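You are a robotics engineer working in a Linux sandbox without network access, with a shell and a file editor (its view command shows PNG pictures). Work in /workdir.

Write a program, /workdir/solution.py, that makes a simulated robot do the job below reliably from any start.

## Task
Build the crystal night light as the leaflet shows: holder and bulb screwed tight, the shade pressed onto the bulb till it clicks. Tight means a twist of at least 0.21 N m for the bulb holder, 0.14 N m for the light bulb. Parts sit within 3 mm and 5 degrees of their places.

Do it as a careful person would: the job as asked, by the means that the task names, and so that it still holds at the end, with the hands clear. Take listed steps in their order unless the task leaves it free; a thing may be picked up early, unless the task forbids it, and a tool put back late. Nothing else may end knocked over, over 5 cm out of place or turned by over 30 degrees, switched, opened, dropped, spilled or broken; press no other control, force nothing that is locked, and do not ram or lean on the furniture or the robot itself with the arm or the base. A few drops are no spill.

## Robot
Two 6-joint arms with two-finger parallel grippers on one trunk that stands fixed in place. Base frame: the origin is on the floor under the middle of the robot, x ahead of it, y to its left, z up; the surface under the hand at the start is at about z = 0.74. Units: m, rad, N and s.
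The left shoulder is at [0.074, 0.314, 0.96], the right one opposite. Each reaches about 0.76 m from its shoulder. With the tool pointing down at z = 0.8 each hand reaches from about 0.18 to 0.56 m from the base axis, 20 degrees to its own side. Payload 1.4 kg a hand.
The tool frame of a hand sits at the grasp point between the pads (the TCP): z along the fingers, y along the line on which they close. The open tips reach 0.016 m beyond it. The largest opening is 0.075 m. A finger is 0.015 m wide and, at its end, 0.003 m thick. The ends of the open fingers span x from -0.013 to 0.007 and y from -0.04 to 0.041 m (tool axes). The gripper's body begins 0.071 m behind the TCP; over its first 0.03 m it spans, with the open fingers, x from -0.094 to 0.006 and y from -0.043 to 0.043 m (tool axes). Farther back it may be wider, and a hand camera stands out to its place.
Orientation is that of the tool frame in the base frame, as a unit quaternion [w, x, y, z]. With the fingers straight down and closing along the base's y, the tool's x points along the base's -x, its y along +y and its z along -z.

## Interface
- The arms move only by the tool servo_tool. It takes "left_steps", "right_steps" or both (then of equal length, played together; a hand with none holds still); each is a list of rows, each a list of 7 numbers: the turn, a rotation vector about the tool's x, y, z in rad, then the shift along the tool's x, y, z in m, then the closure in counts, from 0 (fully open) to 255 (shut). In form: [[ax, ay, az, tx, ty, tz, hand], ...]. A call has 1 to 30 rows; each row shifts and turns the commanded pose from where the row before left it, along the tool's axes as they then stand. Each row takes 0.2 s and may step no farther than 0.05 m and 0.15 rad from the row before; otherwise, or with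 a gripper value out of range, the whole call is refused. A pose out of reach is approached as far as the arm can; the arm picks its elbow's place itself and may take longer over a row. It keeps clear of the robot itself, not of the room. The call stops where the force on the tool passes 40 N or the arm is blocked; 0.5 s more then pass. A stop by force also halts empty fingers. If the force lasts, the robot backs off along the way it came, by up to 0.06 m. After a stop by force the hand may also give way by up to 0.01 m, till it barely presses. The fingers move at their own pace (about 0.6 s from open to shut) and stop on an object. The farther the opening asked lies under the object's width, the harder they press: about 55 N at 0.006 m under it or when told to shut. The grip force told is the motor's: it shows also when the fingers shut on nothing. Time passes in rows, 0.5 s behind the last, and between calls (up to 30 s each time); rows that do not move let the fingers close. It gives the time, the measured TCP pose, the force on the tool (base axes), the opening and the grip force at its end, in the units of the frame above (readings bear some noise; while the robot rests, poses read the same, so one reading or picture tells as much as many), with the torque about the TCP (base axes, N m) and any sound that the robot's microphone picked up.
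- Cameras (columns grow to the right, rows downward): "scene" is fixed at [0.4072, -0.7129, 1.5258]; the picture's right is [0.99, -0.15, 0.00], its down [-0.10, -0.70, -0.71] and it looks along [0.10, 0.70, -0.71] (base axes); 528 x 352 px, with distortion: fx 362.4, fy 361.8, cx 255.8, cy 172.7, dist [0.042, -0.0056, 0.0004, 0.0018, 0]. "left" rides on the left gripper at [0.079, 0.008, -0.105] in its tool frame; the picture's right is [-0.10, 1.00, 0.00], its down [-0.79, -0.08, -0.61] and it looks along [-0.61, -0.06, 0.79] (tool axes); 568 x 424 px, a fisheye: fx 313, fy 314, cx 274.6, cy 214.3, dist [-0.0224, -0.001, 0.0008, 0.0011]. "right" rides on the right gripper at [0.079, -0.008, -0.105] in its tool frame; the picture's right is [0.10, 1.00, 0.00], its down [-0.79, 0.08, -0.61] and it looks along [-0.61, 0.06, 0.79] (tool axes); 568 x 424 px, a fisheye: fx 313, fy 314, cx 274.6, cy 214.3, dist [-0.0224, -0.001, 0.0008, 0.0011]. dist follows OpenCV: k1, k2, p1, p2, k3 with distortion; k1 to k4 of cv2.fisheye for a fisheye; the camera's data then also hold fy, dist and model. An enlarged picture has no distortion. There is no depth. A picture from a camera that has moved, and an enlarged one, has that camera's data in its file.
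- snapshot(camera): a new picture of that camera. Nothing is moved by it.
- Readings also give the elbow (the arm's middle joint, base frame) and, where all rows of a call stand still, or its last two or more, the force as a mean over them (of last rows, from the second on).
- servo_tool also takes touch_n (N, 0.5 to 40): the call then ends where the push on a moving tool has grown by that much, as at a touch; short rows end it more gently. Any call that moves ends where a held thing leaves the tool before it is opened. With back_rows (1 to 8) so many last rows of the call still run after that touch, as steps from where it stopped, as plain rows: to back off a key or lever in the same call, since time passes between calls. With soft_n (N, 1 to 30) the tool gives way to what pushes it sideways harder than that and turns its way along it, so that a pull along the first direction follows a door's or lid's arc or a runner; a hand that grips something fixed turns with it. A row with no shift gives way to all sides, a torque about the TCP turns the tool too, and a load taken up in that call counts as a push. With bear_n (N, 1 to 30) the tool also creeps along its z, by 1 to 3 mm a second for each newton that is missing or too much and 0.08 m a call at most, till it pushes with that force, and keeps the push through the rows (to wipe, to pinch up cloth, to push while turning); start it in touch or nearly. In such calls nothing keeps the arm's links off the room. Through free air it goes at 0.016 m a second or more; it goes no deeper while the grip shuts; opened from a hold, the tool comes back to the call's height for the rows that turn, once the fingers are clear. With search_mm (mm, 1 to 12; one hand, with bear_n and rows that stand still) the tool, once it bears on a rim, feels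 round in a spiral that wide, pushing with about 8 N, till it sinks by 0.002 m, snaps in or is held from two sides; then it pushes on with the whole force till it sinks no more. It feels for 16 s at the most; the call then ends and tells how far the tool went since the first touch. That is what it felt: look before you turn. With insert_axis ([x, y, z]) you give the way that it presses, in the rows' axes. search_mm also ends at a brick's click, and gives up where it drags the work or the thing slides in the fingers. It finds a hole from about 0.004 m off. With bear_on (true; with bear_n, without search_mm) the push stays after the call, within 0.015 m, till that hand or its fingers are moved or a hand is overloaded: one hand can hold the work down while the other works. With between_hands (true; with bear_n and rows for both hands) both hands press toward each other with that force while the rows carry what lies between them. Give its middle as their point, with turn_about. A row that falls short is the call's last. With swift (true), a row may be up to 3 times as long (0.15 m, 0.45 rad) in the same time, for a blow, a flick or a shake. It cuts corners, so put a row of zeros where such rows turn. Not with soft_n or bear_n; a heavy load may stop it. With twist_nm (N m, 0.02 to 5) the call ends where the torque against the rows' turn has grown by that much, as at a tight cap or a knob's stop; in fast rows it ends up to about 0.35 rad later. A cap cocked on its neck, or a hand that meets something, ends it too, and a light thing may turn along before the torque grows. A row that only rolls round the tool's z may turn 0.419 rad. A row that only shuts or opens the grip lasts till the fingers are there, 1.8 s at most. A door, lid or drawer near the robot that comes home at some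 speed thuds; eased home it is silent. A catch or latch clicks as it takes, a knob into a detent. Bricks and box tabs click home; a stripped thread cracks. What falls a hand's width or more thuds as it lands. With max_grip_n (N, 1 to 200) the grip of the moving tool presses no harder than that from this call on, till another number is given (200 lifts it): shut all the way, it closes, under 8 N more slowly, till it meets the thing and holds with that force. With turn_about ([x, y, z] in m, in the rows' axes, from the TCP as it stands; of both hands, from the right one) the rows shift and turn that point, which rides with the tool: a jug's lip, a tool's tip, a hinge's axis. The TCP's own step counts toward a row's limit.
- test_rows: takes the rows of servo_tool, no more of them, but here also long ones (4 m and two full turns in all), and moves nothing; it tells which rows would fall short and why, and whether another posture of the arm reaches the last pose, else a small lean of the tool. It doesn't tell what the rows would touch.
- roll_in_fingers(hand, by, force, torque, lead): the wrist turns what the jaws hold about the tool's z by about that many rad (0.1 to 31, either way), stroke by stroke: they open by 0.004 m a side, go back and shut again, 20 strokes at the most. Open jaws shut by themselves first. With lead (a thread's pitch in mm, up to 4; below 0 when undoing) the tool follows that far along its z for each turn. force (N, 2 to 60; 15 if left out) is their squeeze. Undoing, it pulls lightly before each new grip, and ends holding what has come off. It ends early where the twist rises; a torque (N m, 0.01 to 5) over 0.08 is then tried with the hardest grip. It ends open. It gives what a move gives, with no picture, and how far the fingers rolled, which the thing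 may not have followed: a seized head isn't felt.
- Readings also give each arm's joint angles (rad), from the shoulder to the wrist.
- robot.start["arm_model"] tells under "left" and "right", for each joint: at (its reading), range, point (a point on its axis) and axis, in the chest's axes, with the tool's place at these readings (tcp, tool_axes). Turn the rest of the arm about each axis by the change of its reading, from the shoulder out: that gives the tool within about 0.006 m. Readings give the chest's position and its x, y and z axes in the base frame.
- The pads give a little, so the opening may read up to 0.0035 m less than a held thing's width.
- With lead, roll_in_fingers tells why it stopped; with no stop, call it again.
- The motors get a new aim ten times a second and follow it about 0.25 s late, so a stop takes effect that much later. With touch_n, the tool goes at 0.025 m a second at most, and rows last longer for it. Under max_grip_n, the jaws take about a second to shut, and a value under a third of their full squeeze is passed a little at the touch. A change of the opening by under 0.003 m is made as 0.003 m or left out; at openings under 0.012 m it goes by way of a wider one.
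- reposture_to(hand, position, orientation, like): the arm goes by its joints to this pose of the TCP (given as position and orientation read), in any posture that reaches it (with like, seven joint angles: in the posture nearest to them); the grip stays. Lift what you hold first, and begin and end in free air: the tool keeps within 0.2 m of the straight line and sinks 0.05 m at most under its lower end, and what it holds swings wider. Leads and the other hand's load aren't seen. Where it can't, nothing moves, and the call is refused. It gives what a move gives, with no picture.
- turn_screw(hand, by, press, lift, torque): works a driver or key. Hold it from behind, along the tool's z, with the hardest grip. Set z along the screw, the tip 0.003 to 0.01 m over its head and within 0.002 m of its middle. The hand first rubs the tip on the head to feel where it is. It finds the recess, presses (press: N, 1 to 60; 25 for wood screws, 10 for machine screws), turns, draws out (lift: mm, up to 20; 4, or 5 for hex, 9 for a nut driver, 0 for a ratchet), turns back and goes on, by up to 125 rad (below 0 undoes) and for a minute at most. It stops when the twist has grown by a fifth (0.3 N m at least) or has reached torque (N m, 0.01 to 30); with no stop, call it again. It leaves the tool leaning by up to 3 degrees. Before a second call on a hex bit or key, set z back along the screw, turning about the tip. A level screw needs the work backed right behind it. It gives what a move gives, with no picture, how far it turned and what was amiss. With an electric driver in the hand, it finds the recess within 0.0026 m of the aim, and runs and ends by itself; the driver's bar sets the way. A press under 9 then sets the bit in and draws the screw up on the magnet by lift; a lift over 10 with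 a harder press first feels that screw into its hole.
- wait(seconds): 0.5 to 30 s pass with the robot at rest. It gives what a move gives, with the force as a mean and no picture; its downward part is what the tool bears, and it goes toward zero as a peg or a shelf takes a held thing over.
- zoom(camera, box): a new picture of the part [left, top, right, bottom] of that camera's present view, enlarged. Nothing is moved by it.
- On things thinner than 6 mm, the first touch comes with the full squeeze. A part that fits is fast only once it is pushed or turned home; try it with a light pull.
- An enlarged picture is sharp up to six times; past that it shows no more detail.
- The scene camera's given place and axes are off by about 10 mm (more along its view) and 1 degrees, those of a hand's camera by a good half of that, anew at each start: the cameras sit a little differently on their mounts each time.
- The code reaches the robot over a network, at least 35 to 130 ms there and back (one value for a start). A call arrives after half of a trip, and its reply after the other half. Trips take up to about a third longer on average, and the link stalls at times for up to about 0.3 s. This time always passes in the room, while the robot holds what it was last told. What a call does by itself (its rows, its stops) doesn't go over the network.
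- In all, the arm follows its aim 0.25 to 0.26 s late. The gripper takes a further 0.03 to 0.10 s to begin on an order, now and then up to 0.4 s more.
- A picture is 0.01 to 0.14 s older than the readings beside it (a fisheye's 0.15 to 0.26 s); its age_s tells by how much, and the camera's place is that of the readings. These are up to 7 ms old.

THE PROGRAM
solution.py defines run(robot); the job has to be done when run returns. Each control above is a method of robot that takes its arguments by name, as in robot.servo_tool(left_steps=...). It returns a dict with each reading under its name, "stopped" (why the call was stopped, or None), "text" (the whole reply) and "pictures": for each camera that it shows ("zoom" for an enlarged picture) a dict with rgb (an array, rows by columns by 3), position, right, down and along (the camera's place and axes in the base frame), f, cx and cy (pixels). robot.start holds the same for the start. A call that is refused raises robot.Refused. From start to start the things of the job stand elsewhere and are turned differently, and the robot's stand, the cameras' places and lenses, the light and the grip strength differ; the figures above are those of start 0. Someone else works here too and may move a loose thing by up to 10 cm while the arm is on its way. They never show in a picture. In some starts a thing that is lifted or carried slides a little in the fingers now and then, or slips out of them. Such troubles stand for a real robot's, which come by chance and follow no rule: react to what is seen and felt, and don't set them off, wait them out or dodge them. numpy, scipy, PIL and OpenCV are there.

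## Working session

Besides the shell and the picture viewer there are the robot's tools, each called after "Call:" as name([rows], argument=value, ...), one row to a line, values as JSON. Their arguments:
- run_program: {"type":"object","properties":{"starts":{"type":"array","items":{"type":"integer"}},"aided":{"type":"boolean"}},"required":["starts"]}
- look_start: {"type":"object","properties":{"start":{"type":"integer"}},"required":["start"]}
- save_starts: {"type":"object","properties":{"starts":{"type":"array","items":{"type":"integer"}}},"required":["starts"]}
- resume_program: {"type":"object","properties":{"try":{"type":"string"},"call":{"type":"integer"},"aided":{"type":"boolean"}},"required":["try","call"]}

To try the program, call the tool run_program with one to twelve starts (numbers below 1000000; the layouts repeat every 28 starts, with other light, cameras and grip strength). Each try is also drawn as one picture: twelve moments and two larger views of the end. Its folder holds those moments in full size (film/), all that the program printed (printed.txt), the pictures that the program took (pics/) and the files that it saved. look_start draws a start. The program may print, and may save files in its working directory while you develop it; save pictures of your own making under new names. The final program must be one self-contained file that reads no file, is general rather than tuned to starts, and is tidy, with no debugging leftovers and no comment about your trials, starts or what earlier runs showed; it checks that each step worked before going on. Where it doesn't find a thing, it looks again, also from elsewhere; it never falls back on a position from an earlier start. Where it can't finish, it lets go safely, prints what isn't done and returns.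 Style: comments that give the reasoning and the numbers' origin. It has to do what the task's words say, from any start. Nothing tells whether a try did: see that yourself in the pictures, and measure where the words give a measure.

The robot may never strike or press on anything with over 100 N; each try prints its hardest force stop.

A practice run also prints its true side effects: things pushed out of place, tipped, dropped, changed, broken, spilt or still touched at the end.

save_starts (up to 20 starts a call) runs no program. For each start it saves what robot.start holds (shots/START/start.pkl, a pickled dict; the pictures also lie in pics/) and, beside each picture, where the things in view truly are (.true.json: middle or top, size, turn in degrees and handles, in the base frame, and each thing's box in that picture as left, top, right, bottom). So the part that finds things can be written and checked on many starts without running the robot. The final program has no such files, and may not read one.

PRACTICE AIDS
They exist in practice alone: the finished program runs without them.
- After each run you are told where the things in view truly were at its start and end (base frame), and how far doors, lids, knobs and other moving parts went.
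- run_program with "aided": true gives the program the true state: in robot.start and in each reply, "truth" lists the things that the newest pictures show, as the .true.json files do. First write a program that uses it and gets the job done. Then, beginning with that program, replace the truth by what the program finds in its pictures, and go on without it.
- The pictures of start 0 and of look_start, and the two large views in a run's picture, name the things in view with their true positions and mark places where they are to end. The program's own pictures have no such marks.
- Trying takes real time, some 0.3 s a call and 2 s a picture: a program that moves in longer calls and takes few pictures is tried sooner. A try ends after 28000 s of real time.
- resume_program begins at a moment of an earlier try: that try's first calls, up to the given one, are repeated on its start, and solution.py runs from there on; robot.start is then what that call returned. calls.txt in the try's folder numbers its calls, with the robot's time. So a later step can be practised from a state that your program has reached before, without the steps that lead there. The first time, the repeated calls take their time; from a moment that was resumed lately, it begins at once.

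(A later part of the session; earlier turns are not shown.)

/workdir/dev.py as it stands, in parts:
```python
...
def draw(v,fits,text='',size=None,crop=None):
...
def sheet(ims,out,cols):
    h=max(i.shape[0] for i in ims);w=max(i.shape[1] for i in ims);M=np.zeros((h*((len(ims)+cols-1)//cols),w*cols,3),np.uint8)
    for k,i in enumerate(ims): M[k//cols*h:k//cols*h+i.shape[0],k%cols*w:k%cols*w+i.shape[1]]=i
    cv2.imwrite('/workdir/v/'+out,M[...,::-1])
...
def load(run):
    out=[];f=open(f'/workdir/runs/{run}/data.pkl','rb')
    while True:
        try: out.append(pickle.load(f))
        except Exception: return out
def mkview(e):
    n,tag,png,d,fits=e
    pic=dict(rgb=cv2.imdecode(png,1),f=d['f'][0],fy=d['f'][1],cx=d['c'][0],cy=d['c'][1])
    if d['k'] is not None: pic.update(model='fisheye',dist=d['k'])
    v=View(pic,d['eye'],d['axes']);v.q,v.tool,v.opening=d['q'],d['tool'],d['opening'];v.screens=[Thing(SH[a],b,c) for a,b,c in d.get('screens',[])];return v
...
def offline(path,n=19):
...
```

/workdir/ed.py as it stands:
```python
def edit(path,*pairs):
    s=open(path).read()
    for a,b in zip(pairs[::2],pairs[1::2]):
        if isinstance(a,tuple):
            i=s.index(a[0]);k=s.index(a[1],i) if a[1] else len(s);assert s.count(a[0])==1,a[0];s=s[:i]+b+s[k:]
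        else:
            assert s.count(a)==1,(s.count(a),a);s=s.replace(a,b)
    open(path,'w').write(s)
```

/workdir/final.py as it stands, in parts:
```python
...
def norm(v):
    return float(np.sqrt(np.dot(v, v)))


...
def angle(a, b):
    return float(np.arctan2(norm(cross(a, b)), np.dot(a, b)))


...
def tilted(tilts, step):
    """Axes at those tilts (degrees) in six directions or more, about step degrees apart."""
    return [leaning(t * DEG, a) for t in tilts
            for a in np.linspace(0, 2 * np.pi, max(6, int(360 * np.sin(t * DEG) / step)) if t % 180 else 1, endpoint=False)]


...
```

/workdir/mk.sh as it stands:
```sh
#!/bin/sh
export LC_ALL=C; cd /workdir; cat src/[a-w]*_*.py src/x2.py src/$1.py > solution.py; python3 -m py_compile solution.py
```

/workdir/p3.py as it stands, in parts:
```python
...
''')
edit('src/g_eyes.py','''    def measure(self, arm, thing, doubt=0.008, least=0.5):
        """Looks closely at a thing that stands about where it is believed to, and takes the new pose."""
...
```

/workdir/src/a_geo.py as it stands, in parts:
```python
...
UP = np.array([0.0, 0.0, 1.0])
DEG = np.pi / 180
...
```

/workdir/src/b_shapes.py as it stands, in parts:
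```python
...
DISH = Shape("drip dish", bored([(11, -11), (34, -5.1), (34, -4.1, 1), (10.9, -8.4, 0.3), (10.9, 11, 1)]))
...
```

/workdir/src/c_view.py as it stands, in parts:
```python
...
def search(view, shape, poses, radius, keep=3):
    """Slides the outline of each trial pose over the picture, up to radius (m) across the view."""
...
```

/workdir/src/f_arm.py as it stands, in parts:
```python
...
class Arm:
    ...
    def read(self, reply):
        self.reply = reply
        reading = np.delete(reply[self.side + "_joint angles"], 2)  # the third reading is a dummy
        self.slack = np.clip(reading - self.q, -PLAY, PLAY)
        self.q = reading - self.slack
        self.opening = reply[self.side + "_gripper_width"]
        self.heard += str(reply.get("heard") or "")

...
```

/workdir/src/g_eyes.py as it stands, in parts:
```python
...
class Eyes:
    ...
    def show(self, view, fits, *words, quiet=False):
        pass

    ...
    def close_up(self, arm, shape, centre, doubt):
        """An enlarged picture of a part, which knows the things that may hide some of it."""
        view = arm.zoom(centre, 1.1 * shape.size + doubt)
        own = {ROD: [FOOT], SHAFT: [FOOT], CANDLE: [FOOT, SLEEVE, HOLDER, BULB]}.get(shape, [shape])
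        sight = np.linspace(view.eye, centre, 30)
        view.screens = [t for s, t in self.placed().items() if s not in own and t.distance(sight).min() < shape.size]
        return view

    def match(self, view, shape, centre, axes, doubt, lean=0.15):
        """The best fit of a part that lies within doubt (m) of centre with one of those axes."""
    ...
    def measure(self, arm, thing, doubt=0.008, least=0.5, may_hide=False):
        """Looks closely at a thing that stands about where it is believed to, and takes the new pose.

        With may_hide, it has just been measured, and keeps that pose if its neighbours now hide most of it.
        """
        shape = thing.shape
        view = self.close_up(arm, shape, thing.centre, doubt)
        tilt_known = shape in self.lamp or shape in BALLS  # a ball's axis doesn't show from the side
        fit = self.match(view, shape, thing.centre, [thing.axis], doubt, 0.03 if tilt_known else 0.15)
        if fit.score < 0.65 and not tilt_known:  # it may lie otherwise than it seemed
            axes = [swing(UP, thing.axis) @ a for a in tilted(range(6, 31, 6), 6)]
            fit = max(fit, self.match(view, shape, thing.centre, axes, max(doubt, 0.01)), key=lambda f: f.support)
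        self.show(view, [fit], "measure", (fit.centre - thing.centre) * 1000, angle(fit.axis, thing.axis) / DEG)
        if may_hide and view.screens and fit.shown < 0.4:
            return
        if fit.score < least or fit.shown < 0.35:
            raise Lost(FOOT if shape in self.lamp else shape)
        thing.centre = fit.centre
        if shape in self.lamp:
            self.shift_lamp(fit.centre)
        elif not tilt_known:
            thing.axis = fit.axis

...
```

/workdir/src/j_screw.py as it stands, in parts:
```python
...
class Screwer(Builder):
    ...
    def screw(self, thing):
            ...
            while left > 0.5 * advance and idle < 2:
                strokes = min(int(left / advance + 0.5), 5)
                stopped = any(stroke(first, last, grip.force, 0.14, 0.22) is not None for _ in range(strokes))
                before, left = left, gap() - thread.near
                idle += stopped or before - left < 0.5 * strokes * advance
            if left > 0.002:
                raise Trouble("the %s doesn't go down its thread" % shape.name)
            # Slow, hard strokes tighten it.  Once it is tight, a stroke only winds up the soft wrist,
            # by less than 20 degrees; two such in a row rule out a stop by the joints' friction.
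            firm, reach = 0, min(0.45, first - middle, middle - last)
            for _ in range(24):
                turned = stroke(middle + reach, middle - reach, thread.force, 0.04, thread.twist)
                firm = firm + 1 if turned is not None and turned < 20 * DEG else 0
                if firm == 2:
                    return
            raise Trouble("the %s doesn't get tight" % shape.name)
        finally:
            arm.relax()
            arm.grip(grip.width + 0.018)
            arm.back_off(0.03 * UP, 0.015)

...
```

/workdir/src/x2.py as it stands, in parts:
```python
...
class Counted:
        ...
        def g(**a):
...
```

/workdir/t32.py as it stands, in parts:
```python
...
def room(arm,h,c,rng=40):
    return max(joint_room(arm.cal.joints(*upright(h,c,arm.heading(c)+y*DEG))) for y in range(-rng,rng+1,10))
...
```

```bash
cd /workdir && cat > t98.py <<'EOF'
from dev import *
j=offline('058_start410/state7');D={e[0]:e for e in load('058_start410')}
ims=[]
for n in (128,131,134):
    e=D[n];v=mkview(e);c=j.room.things[DISH].centre
    f=j.match(v,DISH,c,[UP],.04,0.03);ims.append(draw(v,[f],'%.2f'%f.score,330))
    f=j.match(v,DISH,c,tilted([0,4,8,12],4),.04,0.15);print(n,f.score,f.shown,f.centre*1000,f.axis[:2]/DEG,v.q);ims.append(draw(v,[f],'%.2f'%f.score,330))
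sheet(ims,'a.png',6)
np.set_printoptions(precision=1);print(j.left.cal.x[:6]/DEG,j.left.cal.x[6:12]*1000,j.left.cal.x[12:]/DEG,len(j.left.cal.plumbs))
EOF
python3 t98.py; grep -h "p dish .* measure\|steady " runs/05[78]_start*/log.txt | grep -B2 "steady " | grep -v "^--" | paste - - - | awk '{print $5,$7,$8,$9,$10,$11,$12}' | head -60
```

```text
128 0.7848466996207385 0.5714285714285714 [309.72 -18.6  860.11] [0.4  0.82] [ 0.36  0.34  2.83 -1.3   0.44 -0.25]
131 0.5148416996598171 0.680503144654088 [310.63 -37.33 867.04] [0.26 2.52] [ 0.38  0.36  2.84 -1.36  0.42 -0.24]
134 0.4694505620398227 0.7041719342604298 [312.2  -41.23 869.94] [0.8  3.05] [ 0.38  0.33  2.85 -1.29  0.42 -0.26]
[-0.   0.4 -5.4  2.4 -1.1  1.2] [ 0.   0.   1.6  9.6  1.9 -9.5] [-0.4 -0.2  0.6] 2
0.73/0.81 [-3.2 0.8 4. ] 0.7851 654
0.72/0.84 [-1.8 0.7 1.6] 1.098 945 #209
0.70/0.87 [-11.4 4.8 2.2] 0.6512 586 #181
0.69/0.88 [-12.4 3.4 -0.1] 0.5484 839 #204
0.73/0.81 [-3.8 3.4 2. ] 0.7702 630
0.74/0.82 [-5.5 4.6 0. ] 0.6652 953
0.72/0.74 [ 2.9 -1.1 -3.2] 0.7422 592
0.77/0.71 [ 2.2 -0.5 0.7] 0.7511 842
0.76/0.73 [ 2.1 -5.8 -2.3] 0.04369 620
0.77/0.72 [ 2.9 -2.8 -0.2] 0.3574 893
0.76/0.72 [-0.3 -6.3 -3.4] 0.8458 518 #146
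0.84/0.71 [-0.9 -5.9 1. ] 0.8459 771
0.85/0.65 [-1.5 -4.2 -2.5] 0.7171 578 #152
0.85/0.72 [-0.4 0.6 0.2] 0.8884 836 #175
0.76/0.69 [ 9.2 0.5 -8.4] 0.6651 551
0.81/0.73 [9.1 2.4 2.5] 0.6122 892 #181
0.71/0.84 [-14.3 -0.1 0.7] 1.452 566 #163
0.74/0.83 [-13.8 1. -0.3] 1.155 1018 #227
0.75/0.84 [-2.9 4.1 2.4] 0.9995 703 #180
0.70/0.84 [-2.8 3.8 2.9] 1.201 1008 #210
0.76/0.81 [-6.2 4.3 -0.5] 0.4959 585 #161
0.79/0.79 [-7.5 2. 0.7] 0.4514 847 #184
0.78/0.69 [-5.9 -8.9 -2.3] 0.03471 541 #142
0.79/0.72 [-2.8 -3.4 0.7] 0.3818 813 #163
0.78/0.73 [-0.2 0. -1.4] 0.9699 481 #135
0.83/0.72 [0.6 1. 1.4] 0.4592 749 #156
0.73/0.59 [ 11.3 -12. -9.4] 1.23 574
0.79/0.66 [13.4 -9.5 -0.9] 1.36 861 #164
0.77/0.79 [-1.9 2.4 0.3] 0.2662 675 #155
0.78/0.75 [-0.6 1.5 0.3] 1.455 911 #178
0.78/0.69 [ 5.7 -8.7 -7.2] 0.2348 614
0.79/0.66 [ 8.8 -7.3 -0.6] 0.2328 928
0.74/0.59 [ 9.2 -18.3 -9.5] 1.234 517
0.71/0.69 [15.9 -9.3 1.3] 1.036 815 #158
0.76/0.73 [ 0. -7. -1.9] 1.25 538
0.78/0.73 [ 0.5 -0.5 -0.2] 1.392 856
0.75/0.67 [ 7.8 -7.4 -5.6] 0.8358 565
0.84/0.67 [ 8.6 -4.1 0. ] 0.789
0.69/0.80 [-4.9 1.8 -1.5] 0.6884 599 #153
0.71/0.79 [-5.4 2. 0.1] 0.7411 852 #174
0.78/0.73 [-3.7 -1.3 -1.6] 0.5872 567 #137
0.80/0.72 [-5.3 -0.7 -0.5] 0.7077 885 #166
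0.82/0.73 [-1.9 -1.1 -0.9] 0.4543 601 #150
0.80/0.73 [-2.6 -0.9 0.5] 0.6479 860 #172
```

View /workdir/v/a.png

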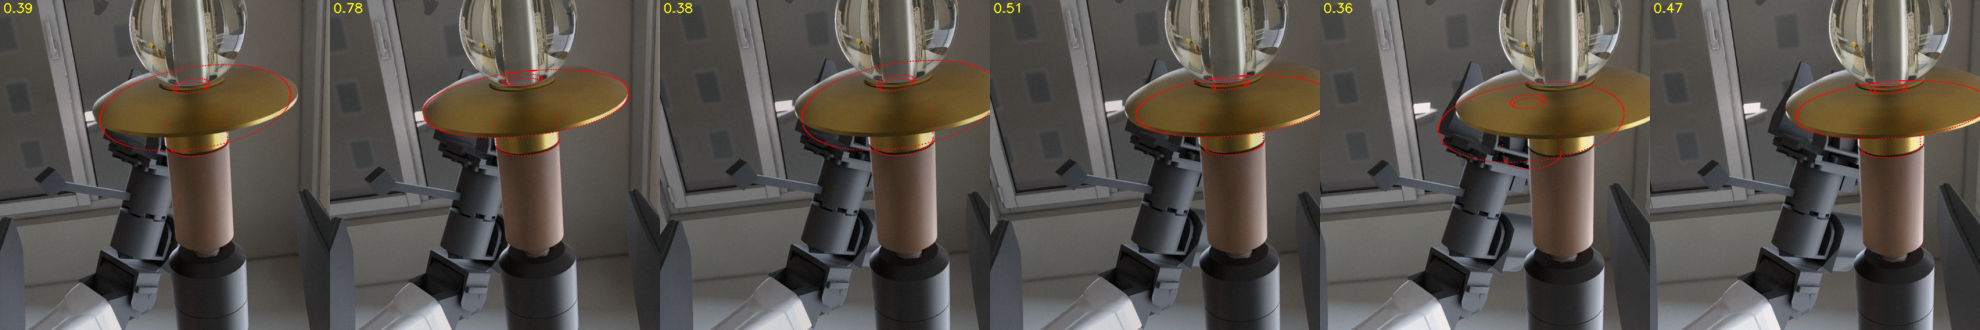

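```bash
cd /workdir && for n in 402 419; do echo "== $n"; grep -B5 -A4 "collar is not where" runs/058_start$n/log.txt | cut -c1-130; done; cat > t99.py <<'EOF'
import re,glob,numpy as np,collections
S=collections.defaultdict(list)
for d in sorted(glob.glob('runs/05[5678]_start*')):
    try: L=open(d+'/log.txt').read().split('\n')
    except: continue
    want=None
    for i,l in enumerate(L):
        w=l.split()
        if len(w)<2: continue
        if w[1]=='way': want='rod'
        if w[1]=='opening': want='take'
        if w[1]=='set_on': want='below'
        m=re.search(r'#(\d+) (.*?) (\S+)/(\S+) (rod|measure|candle|inspect|shade|shaft) \[(.*?)\]',l)
        if m:
            e=np.array(list(map(float,m[6].split())));s=float(m[3])
            if m[5]=='rod' and want=='rod': S['rod'].append((s,*e));want=None
            elif m[5]=='measure' and want in('take','below'): S[want].append((s,*e));want=None
            elif m[5] in('candle','inspect','shade','shaft'): S[m[5]].append((s,*e))
            elif m[5]=='measure' and i+1<len(L) and ' screw ' in L[i+1]: S['screw'].append((s,*e))
for k,v in S.items():
    v=np.array(v);ok=v[:,0]>.55;n=np.linalg.norm(v[ok,1:],axis=1) if k!='shaft' else np.linalg.norm(v[ok,1:3],axis=1)
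    print(k,len(v),'bad',(~ok).sum(),np.percentile(n,[50,90,97,100]).round(1))
EOF
python3 t99.py
```

```text
== 402
127 at grasp [-0.1 -1.2 -0.4]
130 gripped 0.0333 14.4
132 #44 collar 0.95/0.93 hold [ 0.6  0.1 -0.4] 0.5826 [ 3.9  0.1 12.3] 39.98 0.5541
132 way 0.1966 0 0.002
  STOP stopped in row 5 (left hand): the held thing left the tool; the commanded pose is now the measured one
134 TROUBLE the bronze collar is not where it was
134 LOCATE bronze collar
136 #45 sleeve 0.42/1.00 new [657.5 -50.4 758. ] 88.28 2.457 0.5682 0.9302
136 #46 collar 0.90/1.00 new [553.7 159.5 754.5] 0.2918 0.9406 0.9207 0.56
136    TRUTH collar [555 160 754] t0 y69;
--
141   margin 0.1573 [0.93, 0.77] 0.3452
141 === grasp bronze collar left  2.12 (30, np.int64(5)) 30
141    TRUTH collar [555 160 754] t0 y69;
141 opening 0.026
144 #51 collar 0.40/1.00 measure [ 7.2  8.7 12.6] 33.21
144 TROUBLE the bronze collar is not where it was
144 LOCATE bronze collar
152 #52 sleeve 0.42/1.00 new [657.  -50.5 758. ] 88.3 2.482 0.5411 0.9302
152 #53 collar 0.93/0.79 new [468.9 197.9 754.6] 0.4804 1.005 0.926 0.56
152    TRUTH collar [471 199 754] t0 y71;
== 419
131 at grasp [ 0.1  0.2 -0.2]
134 gripped 0.0333 13.3
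136 #48 collar 0.96/0.90 hold [ 0.3  0.1 -0.2] 0.5755 [ 0.2  0.1 13.3] 38.76 -0.5748
136 way 0.4096 0 0.002
  STOP stopped in row 5 (left hand): the held thing left the tool; the commanded pose is now the measured one
139 TROUBLE the bronze collar is not where it was
139 LOCATE bronze collar
141 #49 collar 0.89/1.00 new [505.3 312.5 753. ] 1.024 -0.8443 0.9523 0.56
141    TRUTH collar [502 311 754] t0 y72;
147 #52 collar 0.94/1.00 inspect [-1.   1.2  0.8] 0.5095 0.5408
shaft 39 bad 0 [ 4.2  9.7 14.  18.1]
inspect 555 bad 16 [ 3.4  7.1 10.4 24.7]
take 442 bad 7 [ 2.7  6.   8.2 13.8]
rod 239 bad 0 [ 4.1  8.1 11.  21.3]
below 73 bad 0 [ 3.9  8.3 11.4 15. ]
screw 69 bad 0 [ 6.3 13.1 16.1 17.6]
candle 112 bad 0 [ 3.1  7.4 11.3 12.6]
shade 165 bad 0 [14.3 68.4 71.7 75. ]
```

```bash
cd /workdir && cat > p5.py <<'EOF'
from ed import edit
edit('src/g_eyes.py','''        self.show(view, [fit], "measure",''','''        elif fit.score < 0.6 and shape in self.lamp and doubt > 0.01:
            # With the arm folded up the calibration may be 3 cm off, so that the part also shows from another angle.
            view = self.close_up(arm, shape, thing.centre, 0.035)
            rough = self.match(view, shape, thing.centre, tilted((0, 4, 8), 4), 0.035)
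            view = self.close_up(arm, shape, rough.centre, 0.008)
            wide = self.match(view, shape, rough.centre, [UP], 0.008, 0.03)
            fit = wide if wide.score > 0.62 else fit
        self.show(view, [fit], "measure",''')
EOF
PYTHONPATH=. python3 p5.py; cat > t98.py <<'EOF'
from dev import *
j=offline('058_start410/state7');D={e[0]:e for e in load('058_start410')}
for n in (128,131,134,137,140,143):
    e=D[n];v=mkview(e);c=j.room.things[DISH].centre.copy()
    if n>128: c[:2]=[.2823,-.012]
    t=time.time();f=j.match(v,DISH,c,tilted((0,4,8),4),.035);g=j.match(v,DISH,f.centre,[UP],.008,.03);print(n,'%.2f %.2f %.2f'%(f.score,g.score,g.shown),g.centre*1000,time.time()-t)
print(len(tilted((0,4,8),4)))
EOF
python3 t98.py; grep -n "^def search" -A28 src/c_view.py
```

```text
128 0.78 0.77 0.65 [309.42 -17.62 859.54] 0.5899577140808105
131 0.54 0.59 0.63 [309.44 -28.84 863.1 ] 0.6001982688903809
134 0.48 0.52 0.64 [311.46 -35.36 866.53] 0.602142333984375
137 0.59 0.58 0.65 [310.77 -29.66 864.33] 0.6030793190002441
140 0.49 0.53 0.66 [311.75 -42.2  869.04] 0.5943219661712646
143 0.50 0.51 0.69 [312.13 -43.6  870.82] 0.623892068862915
19
128:def search(view, shape, poses, radius, keep=3):
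129-    """Slides the outline of each trial pose over the picture, up to radius (m) across the view."""
130-    scale = view.scale(poses[0][0])
131-    shrink = int(np.clip(scale * shape.radius / 22, 1, 6))
132-    pad = int(radius * scale / shrink) + 2
133-    field = view.directions(shrink, 0.9)
134-    found = []
135-    for centre, axis in poses:
136-        _, _, w, u, n = view.lines(shape, centre, axis, max(shape.reach / 14, 2 * shrink / scale))
137-        if len(u) < 8:
138-            continue
139-        cell = np.round(u / shrink).astype(int)
140-        lo, hi = cell.min(0), cell.max(0) + 1
141-        stamp = np.zeros((*(hi - lo)[::-1], 2), np.float32)
142-        np.add.at(stamp, (cell[:, 1] - lo[1], cell[:, 0] - lo[0]),
143-                  w[:, None] * np.c_[n[:, 0] ** 2 - n[:, 1] ** 2, 2 * n[:, 0] * n[:, 1]])
144-        if (hi - lo).max() > 900:
145-            continue
146-        window = cv2.warpAffine(field, np.float32([[1, 0, pad - lo[0]], [0, 1, pad - lo[1]]]),
147-                                tuple(int(x) for x in hi - lo + 2 * pad), flags=cv2.INTER_NEAREST)
148-        _, best, _, at = cv2.minMaxLoc(cv2.matchTemplate(window, stamp, cv2.TM_CCORR))
149-        mid = view.project(centre)
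150-        move = swing(view.rays(mid), view.rays(mid + (np.array(at) - pad) * shrink))
151-        found.append(Fit(shape, view.eye + move @ (centre - view.eye), move @ axis, best / w.sum()))
152-    return sorted(found, key=lambda f: -f.score)[:keep]
153-
154-
155-def refine(view, start, place=0.01, lean=0.2, first=0.0012):
156-    """Pulls the outline onto the edges.  place (m) and lean (rad) tie it to its starting pose."""
```

```bash
cd /workdir && cat > t98.py <<'EOF'
from dev import *
j=offline('058_start410/state7');D={e[0]:e for e in load('058_start410')}
for n in (128,131,134,137,140,143):
    e=D[n];v=mkview(e);c=j.room.things[DISH].centre.copy()
    if n>128: c[:2]=[.2823,-.012]
    t=time.time();f=j.match(v,DISH,c,[UP],.035,.2);g=j.match(v,DISH,f.centre,[UP],.02,.03);h=j.match(v,DISH,g.centre,[UP],.02,.03);print(n,'%.2f %.2f %.2f %.2f'%(f.score,g.score,h.score,g.shown),g.centre*1000,h.centre*1000,time.time()-t)
    f=j.match(v,DISH,c,tilted((0,4,8),4),.035);g=j.match(v,DISH,f.centre,[UP],.02,.03);print('   ','%.2f %.2f'%(f.score,g.score),g.centre*1000)
EOF
python3 t98.py
```

```text
128 0.39 0.76 0.78 0.64 [309.46 -18.4  859.57] [309.72 -18.61 860.09] 0.4621400833129883
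    0.78 0.77 [309.42 -17.61 859.53]
131 0.37 0.59 0.59 0.63 [309.19 -29.73 863.48] [309.16 -28.51 863.  ] 0.4423387050628662
    0.54 0.52 [310.01 -40.68 867.36]
134 0.38 0.54 0.61 0.63 [310.59 -27.   862.75] [311.02 -31.08 865.43] 0.4366323947906494
    0.48 0.51 [311.97 -42.93 869.63]
137 0.43 0.54 0.59 0.67 [311.4  -34.96 866.64] [310.77 -31.71 865.26] 0.4503779411315918
    0.59 0.58 [310.77 -29.57 864.29]
140 0.41 0.53 0.54 0.67 [311.81 -43.51 869.58] [311.78 -41.66 868.85] 0.4476757049560547
    0.49 0.53 [311.75 -41.98 868.96]
143 0.38 0.59 0.58 0.65 [310.46 -29.14 865.37] [309.84 -21.58 861.05] 0.44513487815856934
    0.50 0.54 [310.07 -23.8  862.08]
```

```bash
cd /workdir && cat > p6.py <<'EOF'
from ed import edit
edit('src/g_eyes.py','''            # With the arm folded up the calibration may be 3 cm off, so that the part also shows from another angle.
            view = self.close_up(arm, shape, thing.centre, 0.035)
            rough = self.match(view, shape, thing.centre, tilted((0, 4, 8), 4), 0.035)
            view = self.close_up(arm, shape, rough.centre, 0.008)
            wide = self.match(view, shape, rough.centre, [UP], 0.008, 0.03)
''','''            # With the arm folded up the calibration may be 3 cm off.  The part then shows from another
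            # angle, too, so a wide search only comes near it, and is repeated from there.
            wide = thing
            for around in (0.035, 0.02, 0.01):
                view = self.close_up(arm, shape, wide.centre, around)
                wide = self.match(view, shape, wide.centre, [UP], around, 0.03)
''')
EOF
PYTHONPATH=. python3 p6.py; ./mk.sh e0; grep -n "STEP 7\|STEP 8" runs/058_start410/log.txt; cat src/x2.py | sed -n 1,82p; ls src/e2[0-6].py; cat src/e25.py
```

```text
200:438 ##### STEP 7 call 341 cpu 60
# ---- development harness ----
import pickle,time,traceback,io
np.set_printoptions(precision=1,suppress=True,linewidth=200)
F=open('log.txt','w');DATA=open('data.pkl','wb');MOVES=[];COUNT=[0,0]
SH={s.name:s for s in LOOKS}
def fmt(w): return '%.4g'%w if isinstance(w,(float,np.floating)) else str(w)
class Counted:
    def __init__(s,r): s.r=r;s.start=r.start;s.Refused=r.Refused;s.last=r.start;s.seen={};s.drop=None
    def __getattr__(s,k):
        f=getattr(s.r,k)
        def g(**a):
            COUNT[0]+=1
            if k=='servo_tool' and s.drop is not None:
                key=[x for x in a if x.endswith('_steps')][0];side=key[:-6];rows=a[key]
                if s.drop<len(rows):
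                    n,s.drop=s.drop,None;w=closure_for(s.last[side+'_gripper_width']+.007)
                    r=f(**{key:rows[:n]+[x[:6]+[w] for x in (rows[n:]+[[0.0]*7]*2)[:2]]});print('  FORCED DROP at',r[side+'_position'],file=F,flush=True)
                    r=f(**{key:[[0.0]*6+[255]]});r=s.r.reposture_to(hand=side,position=list(r[side+'_position']),orientation=list(r[side+'_orientation']),like=list(r[side+'_joint angles']))
                    r['stopped']='the held thing left the tool';s.last=r;return r
                s.drop-=len(rows)
            r=f(**a)
            if 'time' in r: s.last=r
            if r.get('truth'): s.seen=r['truth']
            return r
        return g
class P(pickle.Pickler):
    def persistent_id(s,o): return o.name if isinstance(o,Shape) else 'robot' if isinstance(o,Counted) else 'big' if isinstance(o,np.ndarray) and o.size>50000 else None
class Dev(Job):
    first=0
    def say(s,*w): print('%.0f'%s.robot.last['time'],*map(fmt,w),file=F,flush=True)
    def truth(s,*shapes):
        T=[t for t in s.robot.seen if SH.get(t['name']) in shapes]
        if T: s.say('   TRUTH',*['%s %s t%d y%d;'%(t['name'][-6:],np.round(np.array(t['centre'])*1000).astype(int),t['tilt'],t['yaw']) for t in T])
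    def show(s,v,fits,*w,quiet=False):
        n=COUNT[1];COUNT[1]+=1;quiet or s.say('#%d'%n,*[f.shape.name[-6:]+' %.2f/%.2f'%(f.score,f.shown) for f in fits[:3]],*w)
        im=np.clip(v.rgb,0,255).astype(np.uint8).copy()
        pickle.dump((n,w[0] if w else '',cv2.imencode('.jpg',im,[1,97])[1],dict(f=v.f,c=v.c,k=v.k,eye=v.eye,axes=v.axes,q=v.q,tool=v.tool,opening=v.opening,screens=[(t.shape.name,t.centre,t.axis) for t in v.screens]),[(f.shape.name,f.centre,f.axis,f.score) for f in fits]),DATA);DATA.flush()
        for f,col in zip(fits,[(255,0,0),(0,255,0),(0,255,255),(255,0,255)]*9):
            for p in v.lines(f.shape,f.centre,f.axis,7/v.scale(f.centre))[3]:
                if np.abs(p).max()<5000: cv2.circle(im,tuple(int(x) for x in np.round(p*16)),14,col,-1,cv2.LINE_AA,4)
        cv2.putText(im,'%d %s %s'%(n,w[0] if w else '',' '.join('%.2f'%f.score for f in fits[:3])),(5,24),0,.8,(255,255,0),2,cv2.LINE_AA)
        cv2.imwrite('d%03d.jpg'%n,im[...,::-1],[1,80])
    def peek(s,arm,tag,c=None,r=.06): s.show(arm.snapshot() if c is None else arm.zoom(c,r),[],tag)
    def checkpoint(s,n):
        s.say('##### STEP',n,'call',COUNT[0],'cpu %.0f'%time.process_time())
        try:
            with open('state%s.pkl'%n,'wb') as f: P(f).dump({k:v for k,v in s.__dict__.items()})
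        except Exception as e: s.say('PICKLE',e)
    def attempt(s,step,*a):
        s.skip=getattr(s,'skip',0)-1
        return None if s.skip>=0 else super().attempt(step,*a)
    def restore(s,path,skip=0):
        robot=s.robot
        class U(pickle.Unpickler):
            def persistent_load(u,k): return robot if k=='robot' else SH.get(k)
            def find_class(u,m,k): return globals()[k] if k in globals() and 'numpy' not in m else super().find_class(m,k)
        s.__dict__.update(U(open('/workdir/runs/'+path+'.pkl','rb')).load());s.skip=skip;r=robot.start
        for a in (s.left,s.right):
            k=a.side+'_';q=a.q;a.read(robot.reposture_to(hand=a.side,position=list(r[k+'position']),orientation=list(r[k+'orientation']),like=list(r[k+'joint angles'])));a.command=np.delete(r[k+'joint angles'],2);s.say('resync',(a.q-q)*1000)
_send=Arm.send
def send(s,commands,rest=1,**o):
    q0,c0=s.q,s.command
    try: ok=False;ok=_send(s,commands,rest,**o)
    finally:
        MOVES.append(dict(side=s.side,t=s.reply['time'],q0=q0,c0=c0,q=s.q,c=s.command,n=len(commands),rest=rest,ok=ok,held=s.held is not None,F=s.reply[s.side+'_contact_force'],T=s.reply[s.side+'_torque']))
        if not ok and 'twist' not in str(s.reply['stopped']): print('  STOP',s.reply['stopped'] or [k+':'+str(v)[:200] for k,v in s.reply.items() if 'reach' in k],file=F,flush=True)
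        if s.reply.get('heard'): print('  HEARD',s.reply['heard'],file=F,flush=True)
    return ok
Arm.send=send
import sys as _sys,types as _types
def _register():
    _m=_types.ModuleType('devsol');_sys.modules['devsol']=_m
    for _k,_v in list(globals().items()):
        if isinstance(_v,type) and _v.__module__==__name__: _v.__module__='devsol';setattr(_m,_k,_v)
def run(robot):
    _register()
    if 'left' not in robot.start.get('pictures',{}): robot.start['pictures']={k:robot.snapshot(camera=k)['pictures'][k] for k in ('left','right')}
    j=Dev(Counted(robot))
    try: experiment(j)
    except Exception: print(traceback.format_exc()[-1800:],file=F,flush=True);print('CRASH')
    j.say('END',[s.name[-6:] for s in j.lamp],'cpu %.0f'%time.process_time())
    pickle.dump(MOVES,open('moves.pkl','wb'))
src/e20.py
src/e21.py
src/e22.py
src/e23.py
src/e24.py
src/e25.py
src/e26.py
def experiment(j):
    a=j.left;a.closure=closure_for(0.06)
    sift=cv2.SIFT_create(contrastThreshold=0.01)
    m=np.zeros((424,568),np.uint8);m[:170,30:-30]=255;m[:300,30:130]=255
    H=np.array([0.27,0.3,1.43,0.98,1.61,0.02])
    a.follow([H],rest=2)
    def shot(): return sift.detectAndCompute(cv2.cvtColor(np.asarray(j.robot.snapshot(camera='left')['pictures']['left']['rgb'])[...,:3],cv2.COLOR_RGB2GRAY),m)
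    def series(tag,scene=None):
        K=[shot()]
        if scene: j.robot.zoom(camera='scene',box=scene)
        for k in range(2):
            j.robot.wait(seconds=0.5+1.5*k);K.append(shot())
        if scene: j.robot.zoom(camera='scene',box=scene)
        out=[]
        for k,d in K[:-1]:
            ms=[x for x,b in cv2.BFMatcher().knnMatch(d,K[-1][1],k=2) if x.distance<.7*b.distance]
            s=np.array([np.subtract(k[x.queryIdx].pt,K[-1][0][x.trainIdx].pt) for x in ms])
            out.append((np.round(np.median(s,0),1).tolist() if len(s) else None,len(s)))
        print(tag,out,a.q*1000,file=F,flush=True);a.send([],rest=1)
    for q3 in (0.53,0.61,0.7,0.78):
        B=np.array([0.27,0.95-0.6*(q3-.61),q3,1.1-0.4*(q3-.61),1.6,0.0])
        a.follow([B],rest=2);series('B %.2f'%q3)
        a.follow([H],rest=2);series('H')
    a.follow([np.array([0.27,0.0,2.3,0.5,1.61,0.02])],rest=2);series('E')
    a.follow([H],rest=2);series('H')
```

```bash
cd /workdir && cat runs/05[78]_start*/log.txt | grep HEARD | sort | uniq -c; cat runs/05[78]_start*/log.txt | grep "STOP" | sed 's/row [0-9]*/row/' | cut -c1-120 | sort | uniq -c; for d in runs/058_start*; do grep "stroke 0.42\|stroke 0.32" $d/log.txt | awk '{printf "%s:%d ", $3==0.42?"H":"B", $4}'; echo; done
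```

```text
     22   HEARD snap
      1   STOP ["right hand out of reach, approached as far as the arm can:row (row 2: the arm would meet the robot's body; shor
      4   STOP stopped in row (left hand): the held thing left the tool; the commanded pose is now the measured one
      2   STOP stopped in row (right hand): the held thing left the tool; the commanded pose is now the measured one
    113   STOP stopped in row (right hand): the torque grew by the amount asked; the commanded pose is now the measured one
H:50 H:50 H:50 H:50 H:51 H:50 H:49 H:18 H:6 B:50 B:49 B:3 B:1 
H:50 H:50 H:50 H:50 H:50 H:50 H:48 H:41 H:0 H:1 B:50 B:50 B:50 B:49 B:40 B:0 B:0 
H:50 H:51 H:51 H:50 H:50 H:50 H:49 H:24 H:0 H:3 B:50 B:50 B:50 B:50 B:25 B:3 B:1 
H:51 H:49 H:27 H:2 H:2 B:50 B:50 B:4 B:3 
H:50 H:50 H:50 H:50 H:50 H:50 H:49 H:30 H:3 H:0 B:49 B:49 B:10 B:0 

H:49 H:50 H:49 H:49 H:3 H:42 H:5 H:3 B:50 B:50 B:50 B:50 B:35 B:1 B:0 
H:50 H:50 H:49 H:50 H:50 H:49 H:49 H:17 H:3 B:50 B:50 B:50 B:49 B:41 B:0 B:0 
H:50 H:50 H:50 H:50 H:50 H:50 H:49 H:14 H:2 B:50 B:48 B:3 B:2 
H:50 H:50 H:50 H:49 H:48 H:4 H:1 B:48 B:49 B:48 B:48 B:40 B:0 B:0 
H:50 H:50 H:50 H:50 H:50 H:50 H:50 H:50 H:48 H:3 H:0 B:50 B:49 B:7 B:3 
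H:50 H:50 H:49 H:49 H:49 H:1 H:3 B:49 B:49 B:14 B:1 
```

```bash
cd /workdir && for n in 411 416 419 415; do grep -A1 "stroke 0.42" runs/058_start$n/log.txt | grep -v "STOP\|^--" | paste - - | tail -5 | sed 's/TRUTH//; s/  */ /g' | cut -c1-170; echo; done; python3 - <<'EOF'
import glob,re,collections
c=collections.Counter()
for f in glob.glob('/workdir/runs/0[45]*_start*/log.txt'):
    L=open(f).read()
    for tw in ('0.42','0.32'):
        a=[float(x) for x in re.findall(r'stroke %s (\S+)'%tw,L)]
        if len(a)>2 and a[-1]<20 and a[-2]<20:
            c[tw,'n']+=1
            for x,y in zip(a,a[1:]):
                if x<20 and y>=20: c[tw,'false']+=1;print(f[14:26],tw,[int(v) for v in a[-6:]])
print(c)
EOF
```

```text
682 stroke 0.42 49.49 [ 0.5 -0.9 1.5] 0.029 0.21 -0.03857 -0.15 None	682 t foot [348 1 838] t0 y33; holder [348 2 942] t0 y-90;
686 stroke 0.42 3.19 [-1.1 0. 2.7] 0.029 -0.07 0 0.15 None	686 t foot [348 1 838] t0 y33; holder [347 1 942] t0 y-95;
697 stroke 0.42 42.06 [-1.9 -1.4 -2.1] 0.029 0 0 -0.04 None	697 t foot [346 1 838] t1 y31; holder [346 2 942] t1 y-138;
702 stroke 0.42 5.815 [-2.5 0.4 -0.8] 0.029 -0.04 0 -0.03 None	702 t foot [346 1 838] t1 y31; holder [345 1 942] t1 y-144;
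705 stroke 0.42 3.884 [-3.2 -0.8 -0.8] 0.029 -0.11 0 0.03 None	705 t foot [345 1 838] t0 y30; holder [345 1 942] t0 y-148;

741 stroke 0.42 50.14 [-0.1 -0.9 4.6] 0.0288 0.11 -0.03479 -0.03 None	741 t foot [404 -55 838] t0 y-114; holder [404 -55 942] t0 y-33;
752 stroke 0.42 50.21 [ 0.6 -0.5 3.3] 0.0288 0.21 -0.03427 -0.15 None	752 t foot [404 -55 838] t0 y-114; holder [404 -55 942] t0 y-83;
763 stroke 0.42 48.54 [-0.2 -1. 6.4] 0.0288 0.02 0 -0.02 None	763 t foot [403 -55 838] t0 y-115; holder [403 -55 942] t0 y-131;
768 stroke 0.42 3.829 [-2. -2.2 -2.2] 0.0288 -0.13 0 0.07 None	768 t foot [403 -56 838] t0 y-115; holder [403 -55 942] t0 y-135;
771 stroke 0.42 0.2723 [-1.8 -1.1 -0.6] 0.0288 -0.04 0 0.02 None	771 t foot [403 -56 838] t0 y-115; holder [402 -55 942] t0 y-135;

748 stroke 0.42 49.72 [-1.8 -0.2 -1.4] 0.0292 0.1 -0.03576 -0.03 None	748 t foot [398 -59 838] t0 y-141; holder [398 -59 942] t0 y-23;
758 stroke 0.42 49.2 [-2.4 -0.7 -1.1] 0.029 0.2 -0.04702 -0.15 None	758 t foot [398 -59 838] t0 y-141; holder [398 -59 942] t0 y-72;
770 stroke 0.42 49.22 [-1.9 -3.1 -1.3] 0.0288 0.42 -0.04417 -0.22 None	770 t foot [398 -62 838] t0 y-145; holder [398 -62 942] t0 y-122;
774 stroke 0.42 1.581 [-1.8 -3.1 -1.5] 0.0292 -0.01 0 0.02 None	774 t foot [397 -62 838] t0 y-146; holder [396 -62 942] t0 y-124;
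778 stroke 0.42 3.266 [ 0.9 -1.1 -0.4] 0.029 -0.01 0 0.01 None	778 t foot [397 -62 838] t0 y-147; holder [397 -62 942] t0 y-128;

744 stroke 0.42 50.15 [ 1.8 -1.1 -2.6] 0.029 0.04 -0.03048 0 None	744 t foot [336 25 838] t0 y20; holder [336 24 942] t0 y-37;
753 stroke 0.42 49.91 [ 1.4 -0.4 -1.6] 0.029 0.23 -0.03601 -0.1 None	753 t foot [336 25 838] t0 y19; holder [336 25 942] t0 y-87;
764 stroke 0.42 48.87 [ 2. -0.3 -1.4] 0.029 0.42 -0.05223 -0.31 None	764 t foot [337 26 838] t0 y18; holder [337 25 942] t0 y-136;
769 stroke 0.42 4.391 [ 3. -1.7 -1.3] 0.029 -0.02 0 -0.02 None	769 t foot [337 26 838] t0 y18; holder [337 26 942] t0 y-140;
772 stroke 0.42 1.942 [ 1.4 -4. 0.2] 0.029 0.01 0 -0.02 None	772 t foot [336 25 838] t0 y17; holder [336 25 942] t0 y-143;

058_start411 0.42 [49, 49, 3, 42, 5, 3]
Counter({('0.32', 'n'): 68, ('0.42', 'n'): 67, ('0.42', 'false'): 1})
```

```bash
cd /workdir && cat > p7.py <<'EOF'
from ed import edit
edit('src/j_screw.py','two such in a row rule out','three such in a row rule out','if firm == 2:','if firm == 3:','for _ in range(24):','for _ in range(25):')
EOF
PYTHONPATH=. python3 p7.py; python3 t41.py 3 2>&1 | tail -3; python3 fin.py final.py; awk 'length>125' final.py; cp final.py solution.py; cp -r src old/src_ctx16c; cp final.py old/final_ctx16c.py; wc -l solution.py; grep -n "self.say\|self.show\|self.truth\|checkpoint\|open(\|pickle" solution.py; head -30 solution.py
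```

```text
--- 3
   end 10 t 486 calls 262 cpu 10
unused in outline axis
unused in outline eye
undefined set() leftovers []
2704 lines; longest 125
2704 solution.py
357:        self.score, self.info, self.shown, self.support = score, info, shown, (score - 1 / 3) * length
1516:    def in_the_open(self, point, eye, things):
1550:                if norm(place - view.eye) < 0.55 and self.in_the_open(place + 0.015 * UP, view.eye, taken):
1581:                if rough.score > 0.5 and rough.shown > 0.5 and self.in_the_open(rough.centre + 0.003 * UP, view.eye, others):
"""Builds the crystal night light.

Each arm first surveys its half of the table with its own camera, which also calibrates the arm.
Every part is known by its outline, and is looked at again on the way to each grip, in the fingers
and at the lamp, so that only short, relative moves rest on the soft joints' readings.  The left hand
stacks collar, large ball, bead, small ball, dish and sleeve on the rod, and steadies the lamp while
the right screws in holder and bulb.  Then one hand presses the shade on, watched by the other.
A step that fails is tried again, after a new search for whatever has moved or fallen.

Units are m, rad, N and s in the base frame.  The parts' sizes are measured on pictures of them.
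"""
import re
from itertools import chain, islice, product

import cv2
import numpy as np
from scipy.optimize import least_squares
from scipy.spatial.transform import Rotation


# ----------------------------------------------------------------------------------------------
# Geometry
# ----------------------------------------------------------------------------------------------
UP = np.array([0.0, 0.0, 1.0])
DEG = np.pi / 180


def norm(v):
    return float(np.sqrt(np.dot(v, v)))
```

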